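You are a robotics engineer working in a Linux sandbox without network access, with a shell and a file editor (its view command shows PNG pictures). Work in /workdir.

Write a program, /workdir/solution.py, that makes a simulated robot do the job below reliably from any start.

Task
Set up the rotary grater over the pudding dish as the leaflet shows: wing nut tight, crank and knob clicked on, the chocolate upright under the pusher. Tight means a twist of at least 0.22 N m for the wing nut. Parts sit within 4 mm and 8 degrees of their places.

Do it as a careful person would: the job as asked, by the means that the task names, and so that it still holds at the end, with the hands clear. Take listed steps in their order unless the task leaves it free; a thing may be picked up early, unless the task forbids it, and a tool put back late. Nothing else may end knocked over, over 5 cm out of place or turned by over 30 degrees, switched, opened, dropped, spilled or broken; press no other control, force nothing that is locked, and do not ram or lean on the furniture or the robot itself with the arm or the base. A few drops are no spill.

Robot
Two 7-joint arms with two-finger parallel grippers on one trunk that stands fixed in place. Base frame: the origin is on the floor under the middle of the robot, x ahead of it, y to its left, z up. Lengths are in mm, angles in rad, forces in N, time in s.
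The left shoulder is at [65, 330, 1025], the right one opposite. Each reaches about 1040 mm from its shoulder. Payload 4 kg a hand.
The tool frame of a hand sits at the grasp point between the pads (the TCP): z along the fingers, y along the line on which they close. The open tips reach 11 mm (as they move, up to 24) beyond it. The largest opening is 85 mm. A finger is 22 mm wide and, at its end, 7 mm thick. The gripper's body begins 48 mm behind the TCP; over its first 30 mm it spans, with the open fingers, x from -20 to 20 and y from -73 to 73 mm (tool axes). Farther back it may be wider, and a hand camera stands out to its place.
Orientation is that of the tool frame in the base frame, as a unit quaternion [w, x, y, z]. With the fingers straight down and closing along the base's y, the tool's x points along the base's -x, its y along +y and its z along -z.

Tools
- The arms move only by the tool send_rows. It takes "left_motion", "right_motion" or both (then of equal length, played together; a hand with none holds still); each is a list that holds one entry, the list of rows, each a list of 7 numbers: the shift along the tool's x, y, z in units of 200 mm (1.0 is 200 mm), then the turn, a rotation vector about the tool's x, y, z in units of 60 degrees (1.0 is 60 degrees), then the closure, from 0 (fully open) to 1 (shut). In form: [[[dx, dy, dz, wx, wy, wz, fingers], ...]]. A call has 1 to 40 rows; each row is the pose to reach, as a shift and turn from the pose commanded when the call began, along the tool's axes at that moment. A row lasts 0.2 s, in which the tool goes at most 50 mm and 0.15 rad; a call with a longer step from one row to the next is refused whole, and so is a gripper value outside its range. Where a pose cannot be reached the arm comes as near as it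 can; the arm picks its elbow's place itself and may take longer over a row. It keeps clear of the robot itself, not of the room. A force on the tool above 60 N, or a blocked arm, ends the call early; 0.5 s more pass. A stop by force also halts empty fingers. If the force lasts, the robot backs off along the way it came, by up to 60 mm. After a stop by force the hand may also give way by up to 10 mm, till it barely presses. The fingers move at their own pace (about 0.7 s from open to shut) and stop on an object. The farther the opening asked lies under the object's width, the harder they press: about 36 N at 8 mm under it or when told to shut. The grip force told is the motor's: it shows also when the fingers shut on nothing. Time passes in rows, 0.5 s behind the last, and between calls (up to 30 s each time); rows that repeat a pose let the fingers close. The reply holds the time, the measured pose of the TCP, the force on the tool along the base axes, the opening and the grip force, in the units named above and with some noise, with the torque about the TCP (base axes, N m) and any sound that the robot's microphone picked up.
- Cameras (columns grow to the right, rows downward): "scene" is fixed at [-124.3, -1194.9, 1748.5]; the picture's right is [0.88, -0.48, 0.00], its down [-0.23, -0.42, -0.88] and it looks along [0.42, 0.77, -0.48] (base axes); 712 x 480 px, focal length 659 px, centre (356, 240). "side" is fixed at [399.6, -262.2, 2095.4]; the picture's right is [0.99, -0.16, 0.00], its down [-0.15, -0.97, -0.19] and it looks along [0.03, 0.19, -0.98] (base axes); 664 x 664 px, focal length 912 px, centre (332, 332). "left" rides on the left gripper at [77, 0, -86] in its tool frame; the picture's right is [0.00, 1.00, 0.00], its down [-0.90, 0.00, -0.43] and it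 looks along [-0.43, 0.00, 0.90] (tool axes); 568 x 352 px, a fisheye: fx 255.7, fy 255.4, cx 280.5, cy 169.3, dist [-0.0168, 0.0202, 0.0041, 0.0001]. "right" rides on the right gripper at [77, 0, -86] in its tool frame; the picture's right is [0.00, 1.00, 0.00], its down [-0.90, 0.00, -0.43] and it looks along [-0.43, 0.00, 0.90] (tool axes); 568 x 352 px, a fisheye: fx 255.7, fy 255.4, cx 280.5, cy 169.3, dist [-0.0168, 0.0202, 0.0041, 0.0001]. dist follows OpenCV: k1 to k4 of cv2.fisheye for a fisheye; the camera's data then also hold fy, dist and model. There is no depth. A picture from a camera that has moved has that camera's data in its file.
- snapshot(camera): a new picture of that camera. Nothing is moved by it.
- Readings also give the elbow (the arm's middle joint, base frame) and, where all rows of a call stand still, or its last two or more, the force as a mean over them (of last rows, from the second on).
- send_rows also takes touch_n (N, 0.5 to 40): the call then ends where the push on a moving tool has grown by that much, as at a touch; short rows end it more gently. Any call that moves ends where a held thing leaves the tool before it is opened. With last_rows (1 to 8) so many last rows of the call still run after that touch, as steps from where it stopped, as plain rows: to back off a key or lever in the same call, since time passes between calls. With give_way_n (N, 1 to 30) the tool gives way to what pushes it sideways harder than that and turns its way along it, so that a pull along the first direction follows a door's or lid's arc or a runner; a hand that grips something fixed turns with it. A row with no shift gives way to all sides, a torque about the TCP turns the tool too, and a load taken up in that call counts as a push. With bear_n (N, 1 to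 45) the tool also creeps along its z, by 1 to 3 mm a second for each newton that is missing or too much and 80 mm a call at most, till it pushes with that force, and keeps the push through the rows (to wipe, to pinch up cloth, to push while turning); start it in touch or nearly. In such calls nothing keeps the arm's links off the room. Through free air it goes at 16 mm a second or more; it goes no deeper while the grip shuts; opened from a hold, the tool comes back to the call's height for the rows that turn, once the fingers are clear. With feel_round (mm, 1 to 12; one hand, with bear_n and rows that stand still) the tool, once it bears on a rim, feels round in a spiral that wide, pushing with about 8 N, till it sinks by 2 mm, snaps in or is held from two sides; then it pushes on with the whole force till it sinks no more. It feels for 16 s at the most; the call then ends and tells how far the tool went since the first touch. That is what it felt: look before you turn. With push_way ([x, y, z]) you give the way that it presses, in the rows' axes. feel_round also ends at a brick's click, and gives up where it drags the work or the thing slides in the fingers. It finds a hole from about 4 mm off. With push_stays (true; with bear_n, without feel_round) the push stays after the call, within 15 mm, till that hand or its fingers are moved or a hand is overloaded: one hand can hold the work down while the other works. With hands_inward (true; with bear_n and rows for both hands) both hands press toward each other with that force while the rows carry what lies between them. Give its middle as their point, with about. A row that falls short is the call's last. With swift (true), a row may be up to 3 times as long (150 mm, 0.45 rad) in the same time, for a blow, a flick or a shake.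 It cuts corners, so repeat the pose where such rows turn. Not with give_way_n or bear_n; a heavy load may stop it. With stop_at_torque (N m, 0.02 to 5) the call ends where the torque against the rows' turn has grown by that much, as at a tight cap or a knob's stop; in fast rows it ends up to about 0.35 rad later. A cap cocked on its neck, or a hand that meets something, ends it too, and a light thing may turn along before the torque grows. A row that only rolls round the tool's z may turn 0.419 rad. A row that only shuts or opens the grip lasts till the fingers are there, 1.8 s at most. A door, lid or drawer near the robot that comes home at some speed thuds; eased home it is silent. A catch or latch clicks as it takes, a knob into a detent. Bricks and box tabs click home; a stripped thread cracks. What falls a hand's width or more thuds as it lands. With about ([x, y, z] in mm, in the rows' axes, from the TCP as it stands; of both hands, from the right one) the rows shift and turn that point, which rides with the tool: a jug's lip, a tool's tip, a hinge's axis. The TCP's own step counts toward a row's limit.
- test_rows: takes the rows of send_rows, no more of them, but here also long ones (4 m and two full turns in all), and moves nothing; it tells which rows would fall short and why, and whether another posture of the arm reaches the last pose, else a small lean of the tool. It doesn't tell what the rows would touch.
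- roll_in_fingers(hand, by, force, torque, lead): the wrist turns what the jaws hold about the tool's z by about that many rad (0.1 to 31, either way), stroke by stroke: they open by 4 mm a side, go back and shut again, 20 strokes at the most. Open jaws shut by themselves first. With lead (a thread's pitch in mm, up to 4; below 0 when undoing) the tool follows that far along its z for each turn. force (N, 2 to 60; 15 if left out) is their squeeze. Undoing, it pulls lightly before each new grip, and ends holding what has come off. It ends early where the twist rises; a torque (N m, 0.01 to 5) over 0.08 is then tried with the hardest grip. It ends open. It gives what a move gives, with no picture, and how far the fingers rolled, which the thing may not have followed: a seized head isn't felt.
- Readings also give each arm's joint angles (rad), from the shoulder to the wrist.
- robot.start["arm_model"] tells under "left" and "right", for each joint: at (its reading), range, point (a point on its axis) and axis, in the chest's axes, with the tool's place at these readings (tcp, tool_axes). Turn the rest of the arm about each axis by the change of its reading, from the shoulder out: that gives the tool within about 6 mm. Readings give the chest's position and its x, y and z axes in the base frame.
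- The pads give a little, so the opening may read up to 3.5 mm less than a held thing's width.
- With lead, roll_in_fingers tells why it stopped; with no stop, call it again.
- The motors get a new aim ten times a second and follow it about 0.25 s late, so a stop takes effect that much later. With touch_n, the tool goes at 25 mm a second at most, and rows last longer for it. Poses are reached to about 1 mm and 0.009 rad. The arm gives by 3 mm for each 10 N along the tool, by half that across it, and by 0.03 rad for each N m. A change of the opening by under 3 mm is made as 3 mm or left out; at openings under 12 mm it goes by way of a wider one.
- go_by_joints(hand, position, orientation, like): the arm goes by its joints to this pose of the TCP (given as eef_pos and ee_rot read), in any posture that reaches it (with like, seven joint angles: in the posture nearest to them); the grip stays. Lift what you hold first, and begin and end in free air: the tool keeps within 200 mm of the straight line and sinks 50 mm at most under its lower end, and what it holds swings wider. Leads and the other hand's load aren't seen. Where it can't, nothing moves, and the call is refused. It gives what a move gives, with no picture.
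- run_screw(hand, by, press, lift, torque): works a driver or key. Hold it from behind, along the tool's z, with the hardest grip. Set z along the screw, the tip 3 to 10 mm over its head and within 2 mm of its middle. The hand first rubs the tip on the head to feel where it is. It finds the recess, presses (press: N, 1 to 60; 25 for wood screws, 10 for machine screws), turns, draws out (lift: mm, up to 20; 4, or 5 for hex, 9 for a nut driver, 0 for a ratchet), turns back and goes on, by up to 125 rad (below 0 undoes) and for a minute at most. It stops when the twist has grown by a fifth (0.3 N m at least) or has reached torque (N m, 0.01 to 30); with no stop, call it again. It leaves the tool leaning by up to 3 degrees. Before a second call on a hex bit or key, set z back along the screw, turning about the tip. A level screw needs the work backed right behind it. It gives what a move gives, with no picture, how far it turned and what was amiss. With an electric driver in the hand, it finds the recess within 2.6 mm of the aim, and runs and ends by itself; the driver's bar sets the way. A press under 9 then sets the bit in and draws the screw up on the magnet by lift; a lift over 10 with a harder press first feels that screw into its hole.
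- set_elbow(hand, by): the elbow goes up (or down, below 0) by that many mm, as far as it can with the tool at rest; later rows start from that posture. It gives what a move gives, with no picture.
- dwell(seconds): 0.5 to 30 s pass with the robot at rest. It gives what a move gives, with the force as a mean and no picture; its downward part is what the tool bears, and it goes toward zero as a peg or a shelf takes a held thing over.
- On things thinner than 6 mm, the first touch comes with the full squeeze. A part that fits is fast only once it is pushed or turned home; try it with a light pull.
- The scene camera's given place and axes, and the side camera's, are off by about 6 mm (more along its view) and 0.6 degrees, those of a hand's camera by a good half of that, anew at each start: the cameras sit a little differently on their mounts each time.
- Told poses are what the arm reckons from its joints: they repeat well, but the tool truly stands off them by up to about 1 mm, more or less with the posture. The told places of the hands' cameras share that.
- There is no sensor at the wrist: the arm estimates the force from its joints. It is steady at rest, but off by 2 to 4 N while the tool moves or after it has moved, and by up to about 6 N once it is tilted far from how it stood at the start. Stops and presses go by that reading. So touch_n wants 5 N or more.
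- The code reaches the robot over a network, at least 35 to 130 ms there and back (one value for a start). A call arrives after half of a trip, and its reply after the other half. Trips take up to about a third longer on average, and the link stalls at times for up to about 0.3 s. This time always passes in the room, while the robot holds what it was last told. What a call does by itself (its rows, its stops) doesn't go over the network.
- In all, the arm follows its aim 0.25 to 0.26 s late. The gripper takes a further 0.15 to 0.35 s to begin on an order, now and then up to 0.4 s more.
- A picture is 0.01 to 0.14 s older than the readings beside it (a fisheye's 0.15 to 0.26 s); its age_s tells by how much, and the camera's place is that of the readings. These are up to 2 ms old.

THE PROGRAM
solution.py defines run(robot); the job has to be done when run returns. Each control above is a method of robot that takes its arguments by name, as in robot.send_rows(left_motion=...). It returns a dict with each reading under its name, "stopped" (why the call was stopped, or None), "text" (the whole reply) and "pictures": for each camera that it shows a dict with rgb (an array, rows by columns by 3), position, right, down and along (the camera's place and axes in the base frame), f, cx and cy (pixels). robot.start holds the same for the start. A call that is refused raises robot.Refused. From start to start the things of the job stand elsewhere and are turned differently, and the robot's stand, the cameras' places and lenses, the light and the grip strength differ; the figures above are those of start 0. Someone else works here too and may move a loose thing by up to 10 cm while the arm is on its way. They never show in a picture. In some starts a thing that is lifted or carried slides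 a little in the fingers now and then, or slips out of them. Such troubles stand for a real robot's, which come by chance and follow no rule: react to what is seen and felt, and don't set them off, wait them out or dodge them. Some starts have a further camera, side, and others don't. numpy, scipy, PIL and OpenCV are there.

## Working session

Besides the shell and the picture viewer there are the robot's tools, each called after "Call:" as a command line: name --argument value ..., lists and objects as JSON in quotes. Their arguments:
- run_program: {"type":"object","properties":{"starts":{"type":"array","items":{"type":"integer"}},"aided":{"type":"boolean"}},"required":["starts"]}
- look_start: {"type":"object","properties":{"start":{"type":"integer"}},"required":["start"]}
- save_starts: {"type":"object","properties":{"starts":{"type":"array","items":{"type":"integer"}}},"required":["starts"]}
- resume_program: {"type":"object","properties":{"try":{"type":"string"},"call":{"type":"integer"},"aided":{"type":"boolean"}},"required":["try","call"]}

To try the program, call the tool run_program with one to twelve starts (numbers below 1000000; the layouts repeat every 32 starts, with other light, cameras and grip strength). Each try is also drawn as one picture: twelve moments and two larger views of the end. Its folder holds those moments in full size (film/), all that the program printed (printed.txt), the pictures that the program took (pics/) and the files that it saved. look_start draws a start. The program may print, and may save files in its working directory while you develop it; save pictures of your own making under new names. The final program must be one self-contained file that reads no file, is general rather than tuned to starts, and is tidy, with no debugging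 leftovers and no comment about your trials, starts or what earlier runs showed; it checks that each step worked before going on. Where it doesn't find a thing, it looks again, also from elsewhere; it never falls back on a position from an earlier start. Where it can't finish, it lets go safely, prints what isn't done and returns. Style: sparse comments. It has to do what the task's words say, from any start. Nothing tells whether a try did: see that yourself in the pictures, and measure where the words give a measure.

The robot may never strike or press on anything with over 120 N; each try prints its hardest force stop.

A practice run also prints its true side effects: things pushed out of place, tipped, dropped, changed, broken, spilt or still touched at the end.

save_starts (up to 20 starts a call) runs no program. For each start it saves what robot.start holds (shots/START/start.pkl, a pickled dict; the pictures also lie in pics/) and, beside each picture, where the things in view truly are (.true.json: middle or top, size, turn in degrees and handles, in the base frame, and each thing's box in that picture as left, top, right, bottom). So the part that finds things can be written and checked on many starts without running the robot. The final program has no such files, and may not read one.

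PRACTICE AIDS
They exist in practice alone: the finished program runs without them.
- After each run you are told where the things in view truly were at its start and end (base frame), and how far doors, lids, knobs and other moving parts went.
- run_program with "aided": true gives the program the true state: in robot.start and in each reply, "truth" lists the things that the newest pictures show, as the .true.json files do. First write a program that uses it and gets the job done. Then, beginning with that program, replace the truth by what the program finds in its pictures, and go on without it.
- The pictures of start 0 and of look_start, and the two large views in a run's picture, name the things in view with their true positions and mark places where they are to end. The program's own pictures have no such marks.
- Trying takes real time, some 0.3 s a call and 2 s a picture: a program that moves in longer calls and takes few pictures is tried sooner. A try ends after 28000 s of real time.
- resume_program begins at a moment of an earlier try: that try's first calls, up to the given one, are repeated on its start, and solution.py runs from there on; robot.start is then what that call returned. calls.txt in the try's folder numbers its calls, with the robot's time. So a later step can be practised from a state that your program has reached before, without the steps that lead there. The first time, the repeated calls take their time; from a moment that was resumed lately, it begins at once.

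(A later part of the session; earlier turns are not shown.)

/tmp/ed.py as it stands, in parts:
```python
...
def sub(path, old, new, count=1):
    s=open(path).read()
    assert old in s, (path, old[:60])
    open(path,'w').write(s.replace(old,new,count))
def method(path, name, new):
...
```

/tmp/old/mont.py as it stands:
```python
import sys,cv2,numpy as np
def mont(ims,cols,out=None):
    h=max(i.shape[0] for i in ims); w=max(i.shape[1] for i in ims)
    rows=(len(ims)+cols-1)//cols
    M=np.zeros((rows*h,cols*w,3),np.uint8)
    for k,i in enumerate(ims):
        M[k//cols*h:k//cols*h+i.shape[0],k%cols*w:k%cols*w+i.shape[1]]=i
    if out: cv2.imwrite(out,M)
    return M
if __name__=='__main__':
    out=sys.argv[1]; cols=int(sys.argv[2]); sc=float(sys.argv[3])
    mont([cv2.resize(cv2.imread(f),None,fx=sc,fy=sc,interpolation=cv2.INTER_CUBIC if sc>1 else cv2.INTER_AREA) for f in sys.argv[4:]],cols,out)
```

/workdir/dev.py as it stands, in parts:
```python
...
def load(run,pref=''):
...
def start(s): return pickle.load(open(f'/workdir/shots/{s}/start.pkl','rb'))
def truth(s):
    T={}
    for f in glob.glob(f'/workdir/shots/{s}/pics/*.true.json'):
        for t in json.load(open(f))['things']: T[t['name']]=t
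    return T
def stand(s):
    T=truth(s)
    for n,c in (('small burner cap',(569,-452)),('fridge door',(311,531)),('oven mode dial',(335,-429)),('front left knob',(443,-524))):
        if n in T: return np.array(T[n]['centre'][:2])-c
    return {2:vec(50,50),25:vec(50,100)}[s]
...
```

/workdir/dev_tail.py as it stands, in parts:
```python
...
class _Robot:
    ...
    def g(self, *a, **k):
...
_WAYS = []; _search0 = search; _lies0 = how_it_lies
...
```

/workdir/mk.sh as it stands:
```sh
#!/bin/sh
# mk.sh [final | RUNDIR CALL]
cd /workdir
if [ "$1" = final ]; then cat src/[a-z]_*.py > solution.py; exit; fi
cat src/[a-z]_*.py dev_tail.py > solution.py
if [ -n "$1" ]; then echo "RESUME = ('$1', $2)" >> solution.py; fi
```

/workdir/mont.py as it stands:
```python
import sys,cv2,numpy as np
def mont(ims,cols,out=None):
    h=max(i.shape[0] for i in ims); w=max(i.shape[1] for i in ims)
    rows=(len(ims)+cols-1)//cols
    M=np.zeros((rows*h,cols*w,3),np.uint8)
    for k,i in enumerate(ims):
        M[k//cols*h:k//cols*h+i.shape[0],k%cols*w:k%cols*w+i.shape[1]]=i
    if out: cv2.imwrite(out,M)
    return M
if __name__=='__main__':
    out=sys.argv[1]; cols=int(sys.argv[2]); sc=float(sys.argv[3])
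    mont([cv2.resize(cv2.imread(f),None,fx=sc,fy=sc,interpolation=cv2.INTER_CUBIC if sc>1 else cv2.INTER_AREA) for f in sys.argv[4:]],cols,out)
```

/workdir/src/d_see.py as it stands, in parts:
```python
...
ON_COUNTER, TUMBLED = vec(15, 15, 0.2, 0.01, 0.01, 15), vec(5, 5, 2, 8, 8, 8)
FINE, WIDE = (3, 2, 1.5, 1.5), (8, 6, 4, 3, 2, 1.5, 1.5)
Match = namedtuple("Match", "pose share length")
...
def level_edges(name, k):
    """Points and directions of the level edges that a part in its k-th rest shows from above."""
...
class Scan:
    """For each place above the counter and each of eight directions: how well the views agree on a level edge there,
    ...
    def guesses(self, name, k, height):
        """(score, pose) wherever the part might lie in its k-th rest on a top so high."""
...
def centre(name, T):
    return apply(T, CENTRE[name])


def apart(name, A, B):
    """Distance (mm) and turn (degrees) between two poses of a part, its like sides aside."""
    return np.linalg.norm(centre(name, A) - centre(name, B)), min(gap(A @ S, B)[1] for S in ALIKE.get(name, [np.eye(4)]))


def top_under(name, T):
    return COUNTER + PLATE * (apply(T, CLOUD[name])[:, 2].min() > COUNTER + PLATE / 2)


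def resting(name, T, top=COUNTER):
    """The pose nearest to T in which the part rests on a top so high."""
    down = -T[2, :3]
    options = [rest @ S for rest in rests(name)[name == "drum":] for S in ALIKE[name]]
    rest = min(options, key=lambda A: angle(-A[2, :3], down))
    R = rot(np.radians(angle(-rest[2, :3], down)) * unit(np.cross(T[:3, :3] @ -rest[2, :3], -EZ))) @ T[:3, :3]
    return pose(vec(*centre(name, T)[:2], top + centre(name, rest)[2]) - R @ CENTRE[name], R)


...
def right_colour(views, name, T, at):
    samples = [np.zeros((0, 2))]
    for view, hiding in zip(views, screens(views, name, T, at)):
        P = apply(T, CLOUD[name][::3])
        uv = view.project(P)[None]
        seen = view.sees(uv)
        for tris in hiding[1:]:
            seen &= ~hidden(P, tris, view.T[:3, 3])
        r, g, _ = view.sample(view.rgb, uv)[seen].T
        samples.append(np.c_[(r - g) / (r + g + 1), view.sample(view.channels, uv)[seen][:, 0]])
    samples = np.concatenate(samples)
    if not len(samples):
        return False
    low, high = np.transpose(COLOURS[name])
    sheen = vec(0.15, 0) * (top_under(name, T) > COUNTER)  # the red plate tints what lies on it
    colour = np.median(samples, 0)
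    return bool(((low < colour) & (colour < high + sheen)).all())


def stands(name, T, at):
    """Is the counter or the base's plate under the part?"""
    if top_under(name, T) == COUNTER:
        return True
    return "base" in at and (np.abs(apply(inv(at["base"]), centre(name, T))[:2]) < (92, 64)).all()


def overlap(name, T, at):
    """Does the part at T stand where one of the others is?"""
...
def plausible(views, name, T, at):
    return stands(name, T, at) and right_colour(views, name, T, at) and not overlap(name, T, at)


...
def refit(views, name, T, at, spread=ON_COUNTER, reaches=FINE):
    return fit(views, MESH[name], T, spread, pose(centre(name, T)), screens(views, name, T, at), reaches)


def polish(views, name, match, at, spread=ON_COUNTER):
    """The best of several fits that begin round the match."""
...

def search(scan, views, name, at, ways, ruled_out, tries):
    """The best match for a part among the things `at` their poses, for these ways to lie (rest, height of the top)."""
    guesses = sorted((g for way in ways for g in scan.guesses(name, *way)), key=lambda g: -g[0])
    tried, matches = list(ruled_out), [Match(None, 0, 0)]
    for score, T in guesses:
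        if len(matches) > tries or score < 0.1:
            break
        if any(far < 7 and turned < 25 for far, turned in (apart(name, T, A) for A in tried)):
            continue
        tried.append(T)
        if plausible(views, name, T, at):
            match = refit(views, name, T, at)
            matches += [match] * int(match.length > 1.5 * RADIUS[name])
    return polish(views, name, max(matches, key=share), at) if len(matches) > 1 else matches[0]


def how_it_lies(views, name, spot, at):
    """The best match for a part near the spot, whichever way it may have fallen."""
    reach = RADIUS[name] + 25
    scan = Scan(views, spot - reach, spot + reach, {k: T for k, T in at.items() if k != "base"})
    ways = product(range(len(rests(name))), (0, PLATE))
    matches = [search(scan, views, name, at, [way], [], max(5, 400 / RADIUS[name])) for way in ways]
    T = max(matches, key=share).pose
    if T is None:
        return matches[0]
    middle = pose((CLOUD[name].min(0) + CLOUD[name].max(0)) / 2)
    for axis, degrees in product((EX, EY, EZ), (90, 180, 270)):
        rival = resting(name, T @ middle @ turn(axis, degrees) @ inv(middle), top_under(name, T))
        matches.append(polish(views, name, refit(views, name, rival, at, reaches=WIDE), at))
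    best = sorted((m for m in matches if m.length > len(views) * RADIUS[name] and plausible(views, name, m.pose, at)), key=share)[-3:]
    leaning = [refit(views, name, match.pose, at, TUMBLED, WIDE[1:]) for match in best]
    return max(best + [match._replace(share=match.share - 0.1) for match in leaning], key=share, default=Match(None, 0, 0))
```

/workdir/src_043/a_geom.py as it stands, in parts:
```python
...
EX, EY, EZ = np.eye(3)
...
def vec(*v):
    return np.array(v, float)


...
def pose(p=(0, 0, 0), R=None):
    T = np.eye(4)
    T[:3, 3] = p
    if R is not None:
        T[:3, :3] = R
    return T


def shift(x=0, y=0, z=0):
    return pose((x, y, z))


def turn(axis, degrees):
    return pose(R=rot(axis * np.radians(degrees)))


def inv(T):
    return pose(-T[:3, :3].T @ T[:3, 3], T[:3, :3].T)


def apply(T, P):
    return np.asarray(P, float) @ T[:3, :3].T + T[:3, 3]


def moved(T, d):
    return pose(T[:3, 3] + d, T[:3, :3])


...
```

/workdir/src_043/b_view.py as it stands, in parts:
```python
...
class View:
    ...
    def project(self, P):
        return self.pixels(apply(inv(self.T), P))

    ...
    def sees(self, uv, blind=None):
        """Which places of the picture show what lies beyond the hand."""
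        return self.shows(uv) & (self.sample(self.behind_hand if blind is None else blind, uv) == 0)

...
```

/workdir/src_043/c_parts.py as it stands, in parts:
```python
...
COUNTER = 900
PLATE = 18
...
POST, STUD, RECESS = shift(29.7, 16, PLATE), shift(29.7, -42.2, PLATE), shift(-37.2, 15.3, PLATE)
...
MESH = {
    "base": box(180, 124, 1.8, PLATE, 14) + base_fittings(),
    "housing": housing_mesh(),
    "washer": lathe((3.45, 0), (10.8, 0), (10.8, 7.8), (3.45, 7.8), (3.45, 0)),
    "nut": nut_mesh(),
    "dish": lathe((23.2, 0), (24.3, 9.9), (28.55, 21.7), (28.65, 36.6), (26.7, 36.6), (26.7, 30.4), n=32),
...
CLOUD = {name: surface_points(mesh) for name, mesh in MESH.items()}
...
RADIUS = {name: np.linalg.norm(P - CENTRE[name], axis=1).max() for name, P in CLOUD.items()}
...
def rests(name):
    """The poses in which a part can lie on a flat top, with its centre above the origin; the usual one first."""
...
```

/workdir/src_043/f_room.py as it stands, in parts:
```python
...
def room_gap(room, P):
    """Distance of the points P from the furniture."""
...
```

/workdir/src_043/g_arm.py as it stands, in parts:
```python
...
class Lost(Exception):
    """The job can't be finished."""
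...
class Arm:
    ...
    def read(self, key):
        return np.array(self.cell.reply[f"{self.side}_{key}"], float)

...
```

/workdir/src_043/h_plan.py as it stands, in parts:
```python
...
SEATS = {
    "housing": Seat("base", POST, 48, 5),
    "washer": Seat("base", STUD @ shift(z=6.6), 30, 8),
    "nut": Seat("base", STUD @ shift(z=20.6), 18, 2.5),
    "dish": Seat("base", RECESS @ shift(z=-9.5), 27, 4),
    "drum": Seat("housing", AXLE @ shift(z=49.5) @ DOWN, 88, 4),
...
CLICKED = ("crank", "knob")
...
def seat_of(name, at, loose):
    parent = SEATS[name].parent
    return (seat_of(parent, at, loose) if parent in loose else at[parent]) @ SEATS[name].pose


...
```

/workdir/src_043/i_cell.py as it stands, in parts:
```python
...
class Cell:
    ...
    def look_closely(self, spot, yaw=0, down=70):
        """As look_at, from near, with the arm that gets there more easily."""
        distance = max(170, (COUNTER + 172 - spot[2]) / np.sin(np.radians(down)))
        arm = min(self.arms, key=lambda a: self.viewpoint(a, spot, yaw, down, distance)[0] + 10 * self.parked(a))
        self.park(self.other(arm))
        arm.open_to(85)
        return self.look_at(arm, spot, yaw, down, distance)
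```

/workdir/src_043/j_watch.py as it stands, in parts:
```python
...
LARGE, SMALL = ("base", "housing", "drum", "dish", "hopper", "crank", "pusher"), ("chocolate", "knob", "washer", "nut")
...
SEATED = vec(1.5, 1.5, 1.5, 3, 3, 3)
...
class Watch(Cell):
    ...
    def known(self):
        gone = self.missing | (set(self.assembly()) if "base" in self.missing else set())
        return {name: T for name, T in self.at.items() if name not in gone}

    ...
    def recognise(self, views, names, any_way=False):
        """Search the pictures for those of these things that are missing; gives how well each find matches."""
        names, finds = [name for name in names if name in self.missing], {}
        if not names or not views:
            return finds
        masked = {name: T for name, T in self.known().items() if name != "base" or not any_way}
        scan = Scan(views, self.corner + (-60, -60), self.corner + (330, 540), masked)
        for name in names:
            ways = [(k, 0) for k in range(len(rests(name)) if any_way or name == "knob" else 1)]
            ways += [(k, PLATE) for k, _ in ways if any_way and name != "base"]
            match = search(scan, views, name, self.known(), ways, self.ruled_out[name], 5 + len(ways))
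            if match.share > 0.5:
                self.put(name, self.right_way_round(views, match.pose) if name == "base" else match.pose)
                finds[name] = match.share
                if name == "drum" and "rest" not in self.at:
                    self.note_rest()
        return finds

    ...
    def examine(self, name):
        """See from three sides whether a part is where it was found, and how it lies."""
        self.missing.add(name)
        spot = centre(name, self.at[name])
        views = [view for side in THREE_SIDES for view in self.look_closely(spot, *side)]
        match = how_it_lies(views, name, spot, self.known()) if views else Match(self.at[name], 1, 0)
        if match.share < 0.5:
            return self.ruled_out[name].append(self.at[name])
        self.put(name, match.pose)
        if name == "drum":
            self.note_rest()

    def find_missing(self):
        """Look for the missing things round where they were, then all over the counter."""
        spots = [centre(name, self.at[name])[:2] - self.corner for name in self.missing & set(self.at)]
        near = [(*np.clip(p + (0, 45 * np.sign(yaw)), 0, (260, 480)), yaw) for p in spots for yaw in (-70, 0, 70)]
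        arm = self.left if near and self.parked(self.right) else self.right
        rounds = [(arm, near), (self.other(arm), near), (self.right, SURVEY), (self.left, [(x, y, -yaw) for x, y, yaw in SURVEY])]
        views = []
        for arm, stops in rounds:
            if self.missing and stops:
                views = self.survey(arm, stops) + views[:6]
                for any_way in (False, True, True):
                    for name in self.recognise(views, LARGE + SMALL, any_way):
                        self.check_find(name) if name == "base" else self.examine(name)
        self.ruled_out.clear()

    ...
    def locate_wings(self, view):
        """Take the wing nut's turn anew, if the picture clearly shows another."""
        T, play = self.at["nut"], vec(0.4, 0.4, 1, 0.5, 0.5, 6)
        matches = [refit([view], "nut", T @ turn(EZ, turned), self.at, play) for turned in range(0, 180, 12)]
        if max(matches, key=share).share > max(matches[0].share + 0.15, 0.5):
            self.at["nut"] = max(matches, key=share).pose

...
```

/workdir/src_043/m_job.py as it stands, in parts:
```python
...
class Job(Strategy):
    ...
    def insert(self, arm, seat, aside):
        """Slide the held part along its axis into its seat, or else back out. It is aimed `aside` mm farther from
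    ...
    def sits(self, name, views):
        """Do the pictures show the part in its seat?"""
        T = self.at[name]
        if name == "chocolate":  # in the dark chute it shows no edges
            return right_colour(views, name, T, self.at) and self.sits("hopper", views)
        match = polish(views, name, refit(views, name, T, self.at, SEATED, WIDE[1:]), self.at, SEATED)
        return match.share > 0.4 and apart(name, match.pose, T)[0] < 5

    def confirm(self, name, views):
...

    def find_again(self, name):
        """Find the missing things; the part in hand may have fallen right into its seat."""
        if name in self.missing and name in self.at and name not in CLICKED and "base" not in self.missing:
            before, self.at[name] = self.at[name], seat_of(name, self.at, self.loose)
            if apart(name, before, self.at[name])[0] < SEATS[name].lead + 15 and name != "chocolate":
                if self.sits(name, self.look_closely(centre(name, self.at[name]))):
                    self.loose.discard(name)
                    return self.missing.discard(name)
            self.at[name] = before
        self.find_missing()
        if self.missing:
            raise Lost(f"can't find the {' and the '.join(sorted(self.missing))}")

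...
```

View /tmp/m.png

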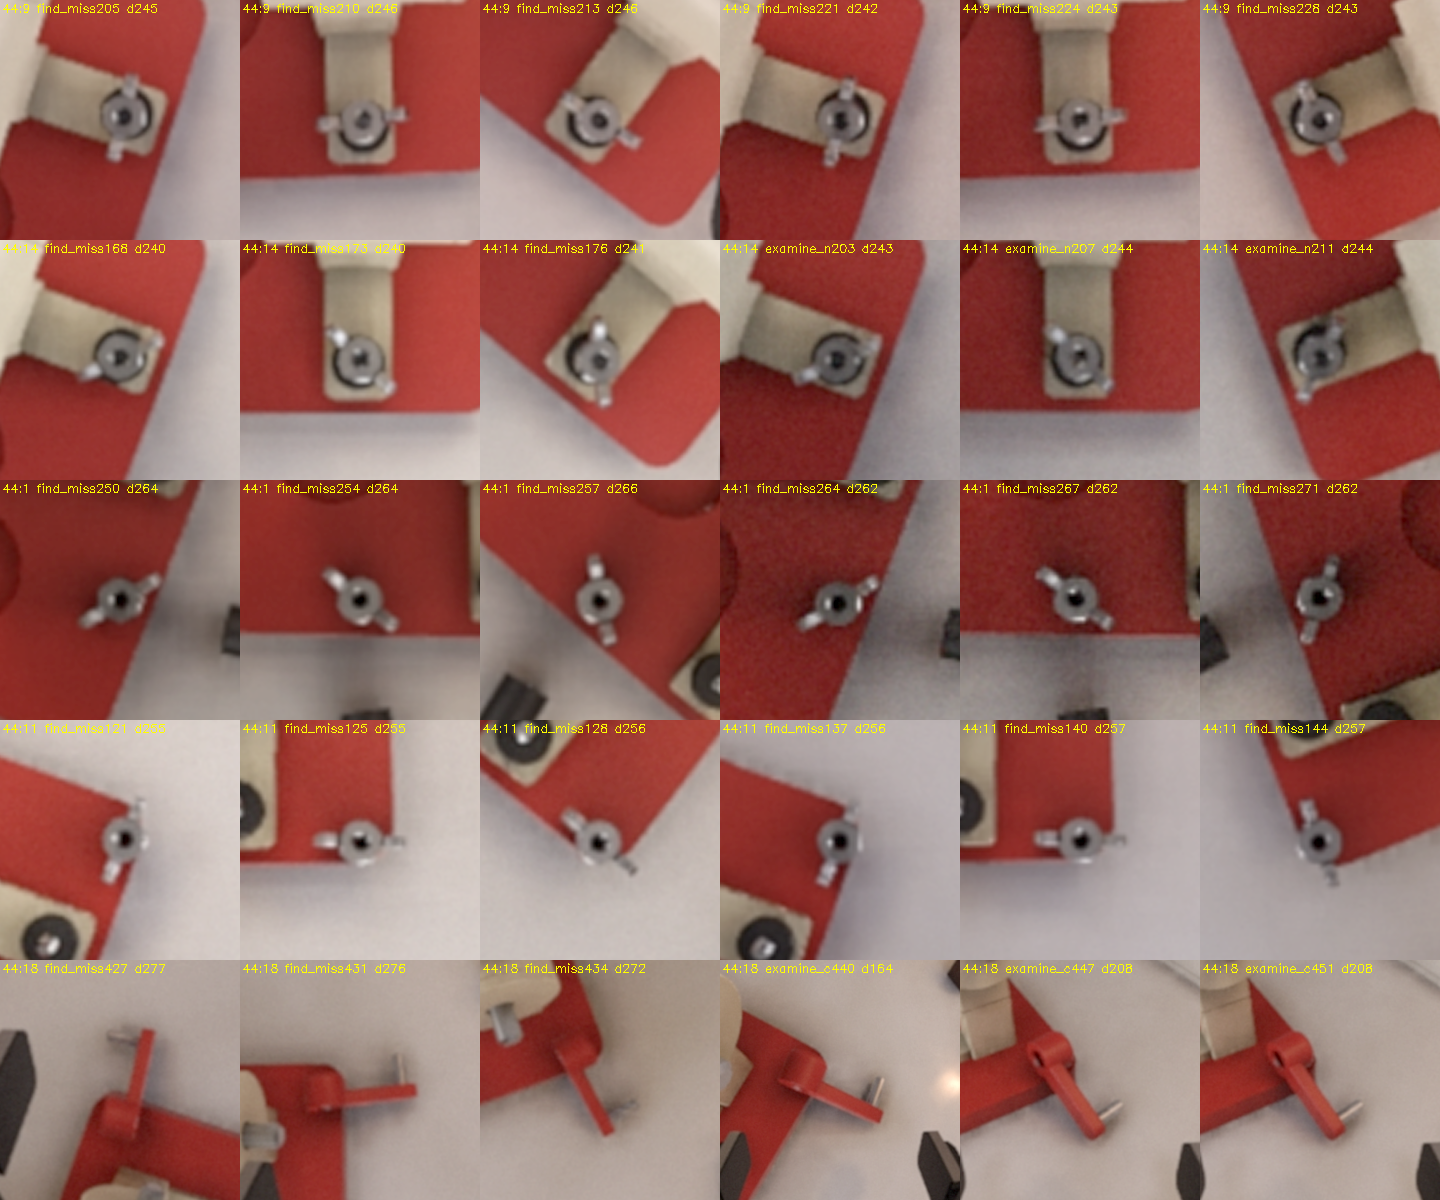

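```bash
cd /workdir && sed -n 1,50p src/f_room.py; cat > v/n44.py <<'EOF'
exec(open('/workdir/dev.py').read())
for run in ('44:1','44:11'):
    S=load(run); n0=int([l for l in open(f'/workdir/runs/044_start{run[3:]}/trace.txt') if 'DROP nut' in l][0][1:].split()[0])
    G=[(s,v) for s,v in S if s['state']['n']>n0][:3]; V=[v for _,v in G]; st=G[-1][0]['state']
    at={k:T for k,T in st['at'].items() if k!='nut'}; corner=st['corner']
    t=[x for x in G[-1][0]['truth'] if x['name']=='wing nut'][0]
    T=shift(*t['centre'][:2],918)@turn(EZ,t['yaw'])
    m=refit(V,'nut',T,at); print(run,'true',T[:3,3],stands('nut',T,at),right_colour(V,'nut',T,at),overlap('nut',T,at),m.share,m.length,m.pose[:3,3])
    scan=Scan(V,corner+(-60,-60),corner+(330,540),{k:A for k,A in at.items() if k!='base'})
    ways=[(k,h) for h in (0,PLATE) for k in range(len(rests('nut')))]
    Gs=sorted(((g,w) for w in ways for g in scan.guesses('nut',*w)),key=lambda g:-g[0][0])
    tried=[];n=0
    for i,((s,A),w) in enumerate(Gs):
        if any(far < 7 and turned < 25 for far, turned in (apart('nut', A, B) for B in tried)): continue
        tried.append(A); p=plausible(V,'nut',A,at); n+=p
        d=apart('nut',A,T)
        if n<12 and p or d[0]<8: print(i,n,round(s,2),w,centre('nut',A),p,np.round(d),round(refit(V,'nut',A,at).share,2))
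        if n>45 or i>600: break
EOF
./py v/n44.py
```

```text
# ---------------------------------------------------------------- the room, and ways through it

def region(*planes):
    """Convex solid: the points p with n.p <= n.q for each (n, q)."""
    return np.array([[*unit(vec(*n)), -unit(vec(*n)) @ vec(*q)] for n, q in planes])


def kitchen(corner):
    """The fixed furniture, laid out from the hob's front left corner."""
    def at(x, y, z=0):
        return corner[0] + x, corner[1] + y, COUNTER + z

    def block(x, y0, y1, z):
        return region(((-1, 0, 0), at(x, 0)), ((0, -1, 0), at(0, y0)), ((0, 1, 0), at(0, y1)), ((0, 0, 1), at(0, 0, z)))

    return {
        "counter": block(-95, -2000, 2000, 0),
        "fridge": block(-118, 537, 2000, 2000),
        "fridge handle": block(-185, 1060, 1140, 2000),
        "hob": block(0, -2000, -35, 58),
        "pot": block(0, -2000, -255, 165),
        "back wall": block(530, -2000, 2000, 2000),
        "leaflet": region(((-0.82, 0, 0.57), at(302, 0)), ((0, 0, 1), at(0, 0, 285)), ((0, -1, 0), at(0, 30))),
        "hood": region(((-0.79, 0, -0.61), at(422, 0, 440)), ((0, 1, 0), at(0, 70)), ((0, 0, -1), at(0, 0, 440))),
    }


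def room_gap(room, P):
    """Distance of the points P from the furniture."""
    free = np.inf
    for planes in room.values():
        out = P @ planes[:, :3].T + planes[:, 3]
        free = np.minimum(free, np.linalg.norm(np.maximum(out, 0), axis=-1) + np.minimum(out.max(-1), 0))
    return free


def line_of_balls(a, b, radius, n):
    return np.c_[np.linspace(a, b, n), np.full(n, radius)]


TRUNK = np.r_[line_of_balls(vec(-70, 0, 750), vec(-70, 0, 1450), 35, 17), [[-15, 0, 1540, 105]]]


def hand_balls(opening, load=None):
    """Balls (x, y, z, radius) in the tool frame that cover the hand, and the points it carries."""
    y, tip = opening / 2, tip_reach(opening)
    balls = [(0, 0, z, 43) for z in (-265, -225, -185, -150, -115)] + [(81, 0, -98, 25), (-42, 0, -102, 23)]
    for s in (-1, 1):
44:1 true [482. -55. 918.] True True False 0.8442077230359522 120.0 [482.05 -54.86 918.  ]
0 1 0.62 (1, 0) [ 460.   -138.    908.68] True [ 87. 133.] 0.41
3 2 0.59 (1, 0) [ 460.   -116.    908.68] True [ 67. 133.] 0.27
4 3 0.59 (1, 0) [526.    18.   908.68] True [ 87. 135.] 0.2
7 4 0.57 (1, 0) [512.    18.   908.68] True [ 81. 135.] 0.23
11 5 0.56 (1, 0) [ 466.   -114.    908.68] True [ 63. 133.] 0.28
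12 6 0.56 (1, 0) [506.    16.   908.68] True [ 77. 133.] 0.2
17 7 0.55 (1, 0) [536.    18.   908.68] True [ 92. 136.] 0.22
20 8 0.55 (1, 0) [492.    10.   908.68] True [ 68. 135.] 0.38
22 9 0.55 (1, 0) [ 458.   -124.    908.68] True [ 75. 132.] 0.3
24 10 0.55 (1, 0) [ 460.   -110.    908.68] True [ 62. 136.] 0.28
25 11 0.55 (1, 0) [ 460.   -102.    908.68] True [ 54. 133.] 0.24
112 30 0.51 (6, 18) [480.   -54.   928.72] True [ 4. 52.] 0.52
44:11 true [433. -57. 918.] True True False 0.7902501603592047 123.0 [432.04 -57.29 918.  ]
0 1 0.58 (1, 0) [ 538.   -250.    908.68] True [220. 145.] 0.19
2 2 0.56 (1, 18) [428.   -46.   926.68] True [ 12. 131.] 0.41
3 3 0.56 (1, 0) [ 522.   -252.    908.68] True [215. 145.] 0.2
4 4 0.56 (1, 0) [ 552.   -248.    908.68] True [226. 145.] 0.19
8 5 0.54 (1, 0) [ 542.   -250.    908.68] True [222. 144.] 0.35
9 6 0.54 (1, 0) [422.     2.   908.68] True [ 62. 130.] 0.22
14 7 0.54 (1, 0) [ 646.   -248.    908.68] True [287. 145.] 0.11
16 8 0.54 (1, 0) [422.   -12.   908.68] True [ 49. 130.] 0.27
19 9 0.53 (1, 0) [ 608.   -248.    908.68] True [260. 145.] 0.07
27 10 0.53 (1, 0) [ 522.   -252.    908.68] True [215. 144.] 0.32
28 11 0.53 (1, 0) [ 424.   -250.    908.68] True [194. 145.] 0.25
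```

```bash
cd /workdir && cat > v/n44b.py <<'EOF'
exec(open('/workdir/dev.py').read())
import time
for run in ('44:1','44:11'):
  S=load(run); n0=int([l for l in open(f'/workdir/runs/044_start{run[3:]}/trace.txt') if 'DROP nut' in l][0][1:].split()[0])
  for nv in (3,6):
    G=[(s,v) for s,v in S if s['state']['n']>n0][:nv]; V=[v for _,v in G]; st=G[-1][0]['state']
    at={k:T for k,T in st['at'].items() if k!='nut'}; corner=st['corner']
    t=[x for x in G[-1][0]['truth'] if x['name']=='wing nut'][0]
    T=shift(*t['centre'][:2],918)@turn(EZ,t['yaw'])
    scan=Scan(V,corner+(-60,-60),corner+(330,540),{k:A for k,A in at.items() if k!='base'})
    Gs=sorted(scan.guesses('nut',0,PLATE),key=lambda g:-g[0])
    print(run,nv,len(Gs),'best',round(Gs[0][0],2),[(i,round(s,2),np.round(apart('nut',A,T))) for i,(s,A) in enumerate(Gs) if apart('nut',A,T)[0]<6][:3])
    t0=time.time()
    for way in [(k,h) for h in (0,PLATE) for k in range(len(rests('nut')))]:
        m=search(scan,V,'nut',at,[way],[],5)
        if m.share>0.45: print('  ',way,round(m.share,2),centre('nut',m.pose))
    print(time.time()-t0)
print([len(level_edges('nut',k)[0]) for k in range(7)],{n:len(rests(n)) for n in SEATS})
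EOF
./py v/n44b.py
```

```text
44:1 3 168 best 0.43 [(0, np.float64(0.43), array([1., 9.])), (1, np.float64(0.42), array([1., 0.])), (2, np.float64(0.41), array([1., 8.]))]
   (2, 0) 0.51 [398.45 147.75 908.  ]
   (4, 0) 0.65 [481.73 -55.06 911.4 ]
   (5, 0) 0.45 [ 454.79 -359.74  910.72]
   (6, 0) 0.47 [481.79 -54.78 910.72]
   (0, 18) 0.85 [482.04 -54.88 925.29]
   (2, 18) 0.47 [483.2 -54.8 926. ]
   (4, 18) 0.72 [481.67 -55.07 929.39]
   (5, 18) 0.55 [479.52 -60.21 928.72]
   (6, 18) 0.56 [478.44 -55.07 928.72]
6.933343410491943
44:1 6 168 best 0.48 [(0, np.float64(0.48), array([1., 0.])), (1, np.float64(0.44), array([ 1., 26.])), (2, np.float64(0.43), array([ 1., 17.]))]
   (1, 0) 0.46 [ 461.28 -135.49  908.68]
   (3, 0) 0.55 [ 392.17 -295.21  907.99]
   (4, 0) 0.67 [482.63 -54.42 911.4 ]
   (5, 0) 0.49 [ 454.95 -358.75  910.72]
   (6, 0) 0.63 [479.66 -59.47 910.71]
   (0, 18) 0.85 [482.09 -54.2  925.32]
   (1, 18) 0.47 [483.95 -53.   926.68]
   (2, 18) 0.46 [471.85 -53.45 926.  ]
   (4, 18) 0.76 [481.87 -54.44 929.38]
   (5, 18) 0.57 [481.06 -57.75 928.72]
   (6, 18) 0.51 [478.93 -54.37 928.73]
10.773847103118896
44:11 3 168 best 0.34 [(0, np.float64(0.34), array([1., 1.])), (1, np.float64(0.31), array([ 1., 17.])), (2, np.float64(0.3), array([3., 8.]))]
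   (3, 0) 0.52 [433.94 -43.94 908.  ]
   (0, 18) 0.79 [432.05 -57.3  925.3 ]
   (2, 18) 0.5 [434.17 -58.49 926.  ]
   (4, 18) 0.64 [430.37 -57.57 929.39]
   (5, 18) 0.5 [432.6  -59.28 928.72]
   (6, 18) 0.52 [433.15 -55.49 928.71]
6.337215185165405
44:11 6 168 best 0.36 [(0, np.float64(0.36), array([1., 1.])), (1, np.float64(0.35), array([3., 8.])), (2, np.float64(0.35), array([ 3., 17.]))]
   (2, 0) 0.55 [432.58 -55.84 908.  ]
   (4, 0) 0.63 [ 346.85 -272.96  911.39]
   (0, 18) 0.79 [432.4  -57.38 925.3 ]
   (2, 18) 0.46 [434.79 -58.66 926.  ]
   (3, 18) 0.47 [432.43 -57.75 926.  ]
   (4, 18) 0.65 [432.72 -57.47 929.37]
   (5, 18) 0.46 [433.2  -59.24 928.72]
   (6, 18) 0.5 [433.79 -55.3  928.72]
9.59317421913147
[130, 130, 130, 130, 130, 118, 114] {'housing': 7, 'washer': 2, 'nut': 7, 'dish': 3, 'drum': 4, 'crank': 7, 'knob': 3, 'hopper': 4, 'chocolate': 2, 'pusher': 4}
```

```bash
cd /workdir && cat > /tmp/e.py <<'EOF'
import sys; sys.path.insert(0,'/workdir')
from ed import *
f='/workdir/src/d_see.py'
sub(f,"""def resting(name, T, top=COUNTER):""",'''def over_plate(P, at, margin=0):
    if "base" not in at:
        return np.zeros(P.shape[:-1], bool)
    return (np.abs(apply(inv(at["base"]), P)[..., :2]) < vec(90, 62) + margin).all(-1)


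def settled(name, T, at):
    """T, raised or lowered until the part touches the counter, the base's plate or the floor of its recess."""
    P = apply(T, CLOUD[name])
    sunk = np.linalg.norm((P - (at["base"] @ RECESS)[:3, 3])[:, :2], axis=1) < 26
    return moved(T, (COUNTER + PLATE * over_plate(P, at, -2) - 9.5 * sunk - P[:, 2]).max() * EZ)


def resting(name, T, top=COUNTER):''')
sub(f,"sheen = vec(0.15, 0) * (top_under(name, T) > COUNTER)","sheen = vec(0.15, 0) * over_plate(centre(name, T), at, 5)")
method(f,'stands','''
def stands(name, T, at):
    """Does the part rest on the counter or on the base's plate, and not inside that?"""
    middle = centre(name, T)
    if name == "base" or top_under(name, T) == COUNTER and not over_plate(middle, at, -3):
        return True
    return over_plate(middle, at, 2) and middle[2] > COUNTER + PLATE
''')
method(f,'search','''
def search(scan, views, name, at, way, ruled_out, tries):
    """The best match for a part among the things `at` their poses, for this way to lie (rest, height of the top)."""
    tried, matches = list(ruled_out), [Match(None, 0, 0)]
    for score, T in sorted(scan.guesses(name, *way), key=lambda guess: -guess[0]):
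        if len(matches) > tries or score < 0.1:
            break
        if any(far < 7 and turned < 25 for far, turned in (apart(name, T, A) for A in tried)):
            continue
        tried.append(T)
        if plausible(views, name, T, at):
            match = refit(views, name, T, at)
            matches += [match] * int(match.length > 1.5 * RADIUS[name])
    return polish(views, name, max(matches, key=share), at) if len(matches) > 1 else matches[0]
''')
sub(f,"search(scan, views, name, at, [way], [],","search(scan, views, name, at, way, [],")
sub(f,"""    leaning = [refit(views, name, match.pose, at, TUMBLED, WIDE[1:]) for match in best]
""","""    starts = [A for match in best for A in [match.pose] + propped(name, match.pose, at)]
    leaning = [refit(views, name, A, at, TUMBLED, WIDE[1:]) for A in starts]
    leaning = [m for m in leaning if m.length > len(views) * RADIUS[name]]
""")
sub(f,'''def how_it_lies(''','''def propped(name, T, at):
    """Poses near T in which the part leans on the edge of the base's plate or lies in its recess."""
    if not over_plate(apply(T, CLOUD[name]), at, 3).any():
        return []
    middle, axes = pose(centre(name, T)), at["base"][:3, :2].T
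    tilts = [np.eye(4)] + [turn(axis, degrees) for axis in axes for degrees in (15, -15, 30, -30, 45, -45)]
    return [settled(name, middle @ R @ inv(middle) @ T, at) for R in tilts]


def how_it_lies(''')
f='/workdir/src/j_watch.py'
sub(f,"self.corner + (-60, -60), self.corner + (330, 540)","self.corner + (-60, -46), self.corner + (308, 540)")
sub(f,"match = search(scan, views, name, self.known(), ways, self.ruled_out[name], 5 + len(ways))","match = max((search(scan, views, name, self.known(), way, self.ruled_out[name], 6) for way in ways), key=share)")
sub(f,"        if match.share < 0.5:\n            return self.ruled_out","        if match.share < 0.5 or room_gap(self.walls, centre(name, match.pose)) < 0:\n            return self.ruled_out")
f='/workdir/dev_tail.py'
sub(f,"""def search(scan, views, name, at, ways, ruled_out, tries):
    m = _search0(scan, views, name, at, ways, ruled_out, tries)
    if len(ways) == 1 and m.pose is not None: _WAYS.append((*ways[0], round(float(m.share), 2)))""","""def search(scan, views, name, at, way, ruled_out, tries):
    m = _search0(scan, views, name, at, way, ruled_out, tries)
    if m.pose is not None: _WAYS.append((*way, round(float(m.share), 2)))""")
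EOF
./py /tmp/e.py
cat > v/lay2.py <<'EOF'
exec(open('/workdir/dev.py').read())
lo=np.full(2,1e9);hi=-lo
for k in range(32):
    T=truth(k); c=vec(394,-312)+stand(k)
    for n,t in T.items():
        if any(w in n for w in ('grater','washer','dish','chunk','wing','crank')):
            d=vec(*t['centre'][:2])-c; lo=np.minimum(lo,d); hi=np.maximum(hi,d)
print(lo,hi)
EOF
./py v/lay2.py; ./py v/reex.py 44:18 44:3 44:6
```

```text
[-26.  34.] [301. 509.]
44:18 examine_washer@118 3 0.54 len/R 7.9 [ 0.5 -0.2  0.1]
44:18 examine_washer@125 1 0.67 len/R 3.7 [ 0.8 -0.1 -0.6]
44:18 examine_crank@451 3 0.52 len/R 9.7 [-0.1  0.8 -1. ]
44:18 examine_crank@467 3 0.62 len/R 4.7 [  0.8   3.  -10.6]
44:18 examine_crank@483 3 0.63 len/R 4.3 [-0.   0.3  0.8]
44:18 examine_crank@493 3 0.00 len/R 0.0 None
44:18 examine_crank@511 3 0.64 len/R 4.9 [1.  0.6 1.4]
44:18 examine_crank@520 3 0.28 len/R 3.3 [-69.1  34.1   7.3]
44:3 examine_nut@130 3 0.81 len/R 9.0 [ 0.4 -0.3  0.4]
44:3 examine_drum@393 3 0.84 len/R 9.2 [-0.3 -0.9 -0.1]
44:3 examine_crank@484 3 0.82 len/R 7.9 [0.6 0.3 0.1]
44:6 examine_crank@395 3 0.71 len/R 7.7 [-0.6  0.5 -0.8]
44:6 examine_crank@472 3 0.85 len/R 7.7 [-0.3  0.3  0.4]
```

```bash
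cd /workdir && sed -i 's/self.corner + (308, 540)/self.corner + (316, 540)/' src/j_watch.py && cat > v/nutseat.py <<'EOF'
exec(open('/workdir/dev.py').read())
class R: start=start(11)
for run in sys.argv[1:]:
    S=load(run); out={0:[],1:[]}; outw={0:[],1:[]}
    for s,v in S:
        st=s['state']; at=dict(st['at'])
        if 'housing' in st['loose'] or 'dish' not in st['loose'] or any(a[2] for a in st['arms'].values()) or len(at)<11: continue
        t={x['name']:x for x in s['truth'] or []}
        for name,tn,o in (('nut','wing nut',out),('washer','thick washer',outw)):
            T=seat_of(name,at,st['loose']); c=centre(name,T)
            if name=='nut' and 'washer' in st['loose']: continue
            if not v.sees(v.project(c)[None,None]).all() or np.linalg.norm(v.T[:3,3]-c)>255: continue
            if name=='washer' and 'nut' not in st['loose']: continue
            there=int(tn in t and np.linalg.norm((vec(*t[tn]['centre'])-c)[:2])<6)
            if name=='washer' and 'wing nut' in t and np.linalg.norm((vec(*t['wing nut']['centre'])-c)[:2])<6: continue
            if len(o[there])>=4: continue
            j=Job(R); j.at=dict(at,**{name:T}); j.loose=st['loose']
            if name=='nut': j.locate_wings(v)
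            T=j.at[name]; m=polish([v], name, refit([v], name, T, j.at, SEATED, WIDE[1:]), j.at, SEATED)
            o[there].append(f'{m.share:.2f}'+'*'*bool(j.sits(name,[v]))+'c'*right_colour([v],name,T,j.at))
    print(run,'nut',out,'washer',outw,flush=True)
EOF
./py v/nutseat.py 44:1 44:9 44:11 44:14 44:18 44:3 42:5 42:12 42:16 42:17
```

```text
44:1 nut {0: ['0.28', '0.28', '0.29c', '0.29'], 1: []} washer {0: ['0.38', '0.21', '0.20c', '0.19'], 1: ['0.85*c']}
44:9 nut {0: ['0.29'], 1: ['0.78*c', '0.77*c', '0.79*c', '0.82*c']} washer {0: ['0.24', '0.23', '0.29', '0.29'], 1: ['0.88*c']}
44:11 nut {0: ['0.32c', '0.32', '0.26', '0.33c'], 1: []} washer {0: [], 1: ['0.83*c', '0.86*c', '0.82*c']}
44:14 nut {0: ['0.29', '0.22c'], 1: ['0.55*c', '0.78*c', '0.52*c', '0.77*c']} washer {0: [], 1: ['0.82*c', '0.84*c']}
44:18 nut {0: ['0.32'], 1: ['0.87*c', '0.70*c']} washer {0: ['0.00'], 1: ['0.83*c', '0.84*c', '0.79*c', '0.79*c']}
44:3 nut {0: ['0.36'], 1: ['0.74*c', '0.71*c']} washer {0: ['0.44', '0.42*', '0.31', '0.39'], 1: ['0.85*c']}
42:5 nut {0: ['0.30', '0.26'], 1: ['0.81*c', '0.68*c']} washer {0: [], 1: ['0.91*c', '0.85*c']}
42:12 nut {0: ['0.33', '0.00'], 1: ['0.79*c', '0.84*c']} washer {0: [], 1: ['0.87*c', '0.00']}
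42:16 nut {0: ['0.32'], 1: ['0.72*', '0.81*c']} washer {0: [], 1: ['0.86*c']}
42:17 nut {0: ['0.29'], 1: ['0.84*c', '0.79*c']} washer {0: ['0.26'], 1: ['0.87*c']}
```

```bash
cd /workdir && cat > /tmp/e.py <<'EOF'
import sys; sys.path.insert(0,'/workdir')
from ed import *
f='/workdir/src/m_job.py'
sub(f,"""        return match.share > 0.4 and apart(name, match.pose, T)[0] < 5
""","""        return match.share > (0.4 if right_colour(views, name, T, self.at) else 0.55) and apart(name, match.pose, T)[0] < 5
""")
method(f,'find_again','''
    def fell_into_seat(self, name):
        before, seat = self.at[name], seat_of(name, self.at, self.loose)
        if name in (*CLICKED, "chocolate") or np.linalg.norm((centre(name, before) - centre(name, seat))[:2]) > 45:
            return False
        views, self.at[name] = self.look_closely(centre(name, seat)), seat
        if views and name == "nut":
            self.locate_wings(views[0])
        if self.sits(name, views):
            return True
        self.at[name] = before
        return False

    def find_again(self, name):
        if name in self.missing and name in self.at and "base" not in self.missing and self.fell_into_seat(name):
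            self.loose.discard(name)
            return self.missing.discard(name)
        self.find_missing()
        if self.missing:
            raise Lost(f"can't find the {' and the '.join(sorted(self.missing))}")
''')
EOF
./py /tmp/e.py
cat > v/refind.py <<'EOF'
# replay the first round of every find_missing with the present recognise
exec(open('/workdir/dev.py').read())
import time
NAMES={'grater base':'base','grater housing':'housing','thick washer':'washer','pudding dish':'dish','grater drum':'drum','grater hopper':'hopper','chocolate chunk':'chocolate','grater pusher':'pusher','wing nut':'nut','grater crank':'crank','crank knob':'knob','drum rest':'rest'}
class R: start=start(11)
for run in sys.argv[1:]:
    S=load(run); groups=[]; prev=None
    for s,v in S:
        tag=s['tag'].split('@')[0]
        if tag.startswith('find_missing'):
            if prev!=tag: groups.append([])
            groups[-1].append((s,v))
        prev=tag
    for G in groups:
        G=G[:3*len(G[0][0]['state']['missing'])]; st=G[-1][0]['state']; out=[]
        for aw in (False,True):
            j=Job(R); j.at=dict(st['at']); j.loose=st['loose']; j.missing=set(st['missing']); j.corner=st['corner']; t0=time.time()
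            f=j.recognise([v for _,v in G],LARGE+SMALL,aw)
            for name in st['missing']:
                t=[x for s,_ in G for x in s['truth'] or [] if NAMES.get(x['name'])==name]; P=MESH[name].tris.reshape(-1,3)
                e=np.linalg.norm(apply(j.at[name],(P.min(0)+P.max(0))/2)-t[-1]['centre']) if t and name in f else -1
                out.append(f"{name} {f.get(name,0):.2f} err {e:.0f} tilt {t[-1].get('tilt') if t else '-'} {time.time()-t0:.0f}s")
        print(run,G[-1][0]['state']['n'],' | '.join(out),flush=True)
EOF
ls runs | grep -E "^04[014]" | tr '\n' ' '
(timeout 570 ./py v/refind.py 44:1 44:3 44:6 44:9 44:11 44:18 42:5 42:12 42:17 42:22 42:29 42:11 42:16 > /tmp/a.txt 2>&1 &) ; timeout 570 ./py v/refind.py $(ls runs | grep -E "^041" | sed 's/041_start/41:/') > /tmp/b.txt 2>&1; cat /tmp/a.txt /tmp/b.txt
```

```text
040_start12 040_start17 040_start19 040_start2 040_start22 040_start29 040_start5 040_start9 041_start1 041_start10 041_start14 041_start21 041_start4 041_start7 044_start1 044_start11 044_start14 044_start18 044_start20 044_start3 044_start6 044_start9 44:1 132 washer 0.00 err -1 tilt 0 1s | washer 0.93 err 1 tilt 0 7s
44:1 257 nut 0.00 err -1 tilt 0 1s | nut 0.85 err 0 tilt 0 10s
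44:3 106 nut 0.83 err 0 tilt 0 1s | nut 0.83 err 0 tilt 0 16s
44:3 374 drum 0.60 err 6 tilt 94 1s | drum 0.84 err 0 tilt 94 13s
44:3 465 crank 0.85 err 1 tilt 0 1s | crank 0.85 err 1 tilt 0 12s
44:6 380 crank 0.00 err -1 tilt 89 1s | crank 0.81 err 2 tilt 89 21s
44:9 113 washer 0.00 err -1 tilt 0 1s | washer 0.80 err 1 tilt 0 13s
44:9 213 nut 0.00 err -1 tilt 0 1s | nut 0.51 err 23 tilt 0 17s
44:11 128 nut 0.00 err -1 tilt 0 1s | nut 0.79 err 1 tilt 0 7s
44:18 101 washer 0.00 err -1 tilt 0 1s | washer 0.59 err 16 tilt 0 20s
44:18 434 crank 0.00 err -1 tilt 90 1s | crank 0.52 err 11 tilt 90 16s
42:5 348 crank 0.90 err 1 tilt 0 1s | crank 0.90 err 1 tilt 0 18s
42:5 549 chocolate 0.70 err 5 tilt 90 1s | chocolate 0.94 err 1 tilt 90 6s
42:12 70 nut 0.76 err 1 tilt 0 1s | nut 0.80 err 2 tilt 0 16s
42:12 499 hopper 0.92 err 2 tilt 0 1s | hopper 0.92 err 2 tilt 0 12s
42:17 128 nut 0.77 err 0 tilt 0 1s | nut 0.77 err 0 tilt 0 16s
42:17 384 crank 0.87 err 0 tilt 0 1s | crank 0.87 err 0 tilt 0 16s
42:17 584 chocolate 0.90 err 0 tilt 0 1s | chocolate 0.90 err 0 tilt 0 8s
42:29 516 chocolate 0.92 err 1 tilt 0 1s | chocolate 0.92 err 1 tilt 0 8s
42:11 127 nut 0.69 err 0 tilt 0 1s | nut 0.69 err 0 tilt 0 16s
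42:11 508 hopper 0.91 err 0 tilt 0 1s | hopper 0.91 err 0 tilt 0 14s
42:11 630 pusher 0.77 err 0 tilt 0 1s | pusher 0.77 err 0 tilt 0 8s
42:16 131 nut 0.82 err 0 tilt 0 1s | nut 0.82 err 0 tilt 0 14s
42:16 481 knob 0.94 err 1 tilt 86 2s | knob 0.94 err 1 tilt 86 30s
42:16 572 hopper 0.87 err 1 tilt 0 1s | hopper 0.87 err 1 tilt 0 12s
42:16 688 pusher 0.78 err 0 tilt 0 1s | pusher 0.78 err 0 tilt 0 7s
41:1 188 housing 0.00 err -1 tilt 76 3s | housing 0.74 err 2 tilt 76 28s
41:1 235 nut 0.68 err 3 tilt 0 1s | nut 0.70 err 3 tilt 0 16s
41:1 440 chocolate 0.91 err 1 tilt 0 1s | chocolate 0.91 err 1 tilt 0 7s
41:1 498 crank 0.88 err 2 tilt 0 1s | crank 0.88 err 2 tilt 0 15s
41:1 559 washer 0.88 err 2 tilt 0 1s | washer 0.88 err 2 tilt 0 15s
41:1 609 pusher 0.77 err 2 tilt 0 1s | pusher 0.77 err 2 tilt 0 9s
41:1 654 nut 0.77 err 2 tilt 0 1s | nut 0.77 err 2 tilt 0 13s
41:10 195 nut 0.84 err 1 tilt 0 1s | nut 0.84 err 1 tilt 0 16s
41:10 233 chocolate 0.90 err 0 tilt 0 1s | chocolate 0.90 err 0 tilt 0 8s
41:10 288 crank 0.88 err 1 tilt 0 2s | crank 0.88 err 1 tilt 0 16s
41:10 336 nut 0.81 err 1 tilt 0 1s | nut 0.81 err 1 tilt 0 17s
41:10 393 washer 0.93 err 1 tilt 0 1s | washer 0.93 err 1 tilt 0 15s
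41:10 445 pusher 0.75 err 0 tilt 0 1s | pusher 0.75 err 0 tilt 0 6s
41:10 492 nut 0.81 err 1 tilt 0 1s | nut 0.81 err 1 tilt 0 16s
41:14 158 nut 0.51 err 1 tilt 0 1s | nut 0.61 err 2 tilt 0 15s
41:14 258 nut 0.74 err 1 tilt 0 1s | nut 0.74 err 1 tilt 0 16s
41:14 303 chocolate 0.91 err 1 tilt 0 1s | chocolate 0.91 err 1 tilt 0 8s
41:14 355 crank 0.86 err 0 tilt 0 1s | crank 0.86 err 0 tilt 0 17s
41:14 405 nut 0.75 err 0 tilt 0 1s | nut 0.75 err 0 tilt 0 16s
41:14 452 washer 0.90 err 1 tilt 0 1s | washer 0.90 err 1 tilt 0 14s
41:14 505 pusher 0.74 err 0 tilt 0 1s | pusher 0.74 err 0 tilt 0 8s
41:14 555 nut 0.73 err 1 tilt 0 1s | nut 0.73 err 1 tilt 0 15s
41:21 150 nut 0.64 err 1 tilt 0 1s | nut 0.64 err 1 tilt 0 14s
41:21 199 nut 0.77 err 2 tilt 0 1s | nut 0.77 err 2 tilt 0 14s
41:21 246 chocolate 0.91 err 1 tilt 0 1s | chocolate 0.91 err 1 tilt 0 6s
41:21 301 crank 0.93 err 1 tilt 0 1s | crank 0.93 err 1 tilt 0 9s
41:21 350 nut 0.75 err 1 tilt 0 1s | nut 0.75 err 1 tilt 0 12s
41:21 395 washer 0.86 err 2 tilt 0 1s | washer 0.86 err 2 tilt 0 15s
41:21 447 pusher 0.68 err 0 tilt 0 1s | pusher 0.68 err 0 tilt 0 8s
41:21 486 nut 0.55 err 9 tilt 90 1s | nut 0.75 err 2 tilt 90 10s
41:4 233 nut 0.00 err -1 tilt 90 1s | nut 0.76 err 1 tilt 90 14s
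41:7 174 nut 0.85 err 1 tilt 0 1s | nut 0.85 err 1 tilt 0 15s
41:7 213 crank 0.85 err 1 tilt 0 1s | crank 0.85 err 1 tilt 0 6s
41:7 265 chocolate 0.96 err 0 tilt 0 1s | chocolate 0.96 err 0 tilt 0 7s
41:7 314 crank 0.88 err 0 tilt 0 1s | crank 0.88 err 0 tilt 0 6s
41:7 360 nut 0.00 err -1 tilt 90 1s | nut 0.74 err 1 tilt 90 15s
41:7 438 washer 0.94 err 0 tilt 0 1s | washer 0.94 err 0 tilt 0 13s
41:7 484 pusher 0.80 err 1 tilt 0 1s | pusher 0.80 err 1 tilt 0 3s
41:7 530 nut 0.83 err 1 tilt 0 1s | nut 0.83 err 1 tilt 0 14s
```

```bash
cd /workdir && cat > /tmp/e.py <<'EOF'
import sys; sys.path.insert(0,'/workdir')
from ed import *
f='/workdir/src/j_watch.py'
sub(f,"""                for any_way in (False, True, True):
                    for name in self.recognise(views, LARGE + SMALL, any_way):""","""                for _ in range(2):
                    for name in self.recognise(views, LARGE + SMALL, any_way=True):""")
EOF
./py /tmp/e.py; cat > v/init.py <<'EOF'
# replay the first survey of dev runs with the present recognise
exec(open('/workdir/dev.py').read())
import time
class R: start=start(11)
for run in sys.argv[1:]:
    S=load(run); G=[(s,v) for s,v in S if s['tag'].startswith('get_bearings')][:9]
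    st=[s for s,v in S if not s['tag'].startswith('get_bearings')][0]['state']
    for s,v in G: v.mount=st['arms'][s['cam']][0]
    j=Job(R); j.corner=st['corner']; V=[v for _,v in G]; t0=time.time()
    f=j.recognise(V,LARGE)|j.recognise(V,SMALL)
    print(run,j.missing,f'min {min(f.values()):.2f}',{n:np.round(apart(n,j.at[n],st['at'][n])).tolist() for n in f if apart(n,j.at[n],st['at'][n])[0]>2.5 or apart(n,j.at[n],st['at'][n])[1]>9},round(time.time()-t0),flush=True)
EOF
(timeout 570 ./py v/init.py $(ls runs | grep -E "^03[57]" | sed 's/0\(..\)_start/\1:/') > /tmp/a.txt 2>&1 &) ; timeout 570 ./py v/init.py $(ls runs | grep -E "^0(38|42|44)" | sed 's/0\(..\)_start/\1:/') > /tmp/b.txt 2>&1; cat /tmp/a.txt /tmp/b.txt | cut -c1-150
```

```text
35:1 set() min 0.80 {} 15
35:10 set() min 0.81 {} 12
35:14 set() min 0.74 {} 14
35:15 set() min 0.69 {} 13
35:16 set() min 0.67 {} 15
35:17 set() min 0.83 {} 15
35:18 set() min 0.70 {} 14
35:21 set() min 0.59 {} 16
38:30 set() min 0.69 {} 17
38:40 set() min 0.79 {} 11
38:42 set() min 0.72 {} 14
38:44 set() min 0.79 {} 13
38:45 set() min 0.71 {} 13
38:46 set() min 0.75 {} 14
38:47 set() min 0.72 {} 16
38:48 set() min 0.71 {} 14
38:49 set() min 0.68 {} 15
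Traceback (most recent call last):
  File "/workdir/v/init.py", line 8, in <module>
    for s,v in G: v.mount=st['arms'][s['cam']][0]
                          ~~~~~~~~~~^^^^^^^^^^
KeyError: 'scene'
```

```bash
cd /workdir && pkill -f v/init.py; cat /tmp/a.txt | tail -n +9 | cut -c1-120; ./mk.sh && cat exp_carry.py >> solution.py && timeout 300 ./py dry.py 0 11 2>&1 | tail -3 | cut -c1-300
```

```text
35:22 set() min 0.69 {} 15
== 0 88s 322 houR | wasR | nutR | tightR40 | disL | druL | (53s) | **LAY pusher r c12 w26 lean 20/20 up[0. 0. 1.]** | **LAY crank r c35 w25 lean 10/10 up[0. 0. 1.]** | craR | knoR | hopR | choL | pusR []
== 11 27s 270 houR | wasL | nutR | tightR40 | disL | drum l c34 w52 lean 10/46 | craR | knoR | hopR | choL | pusR ['near6H@disL']
```

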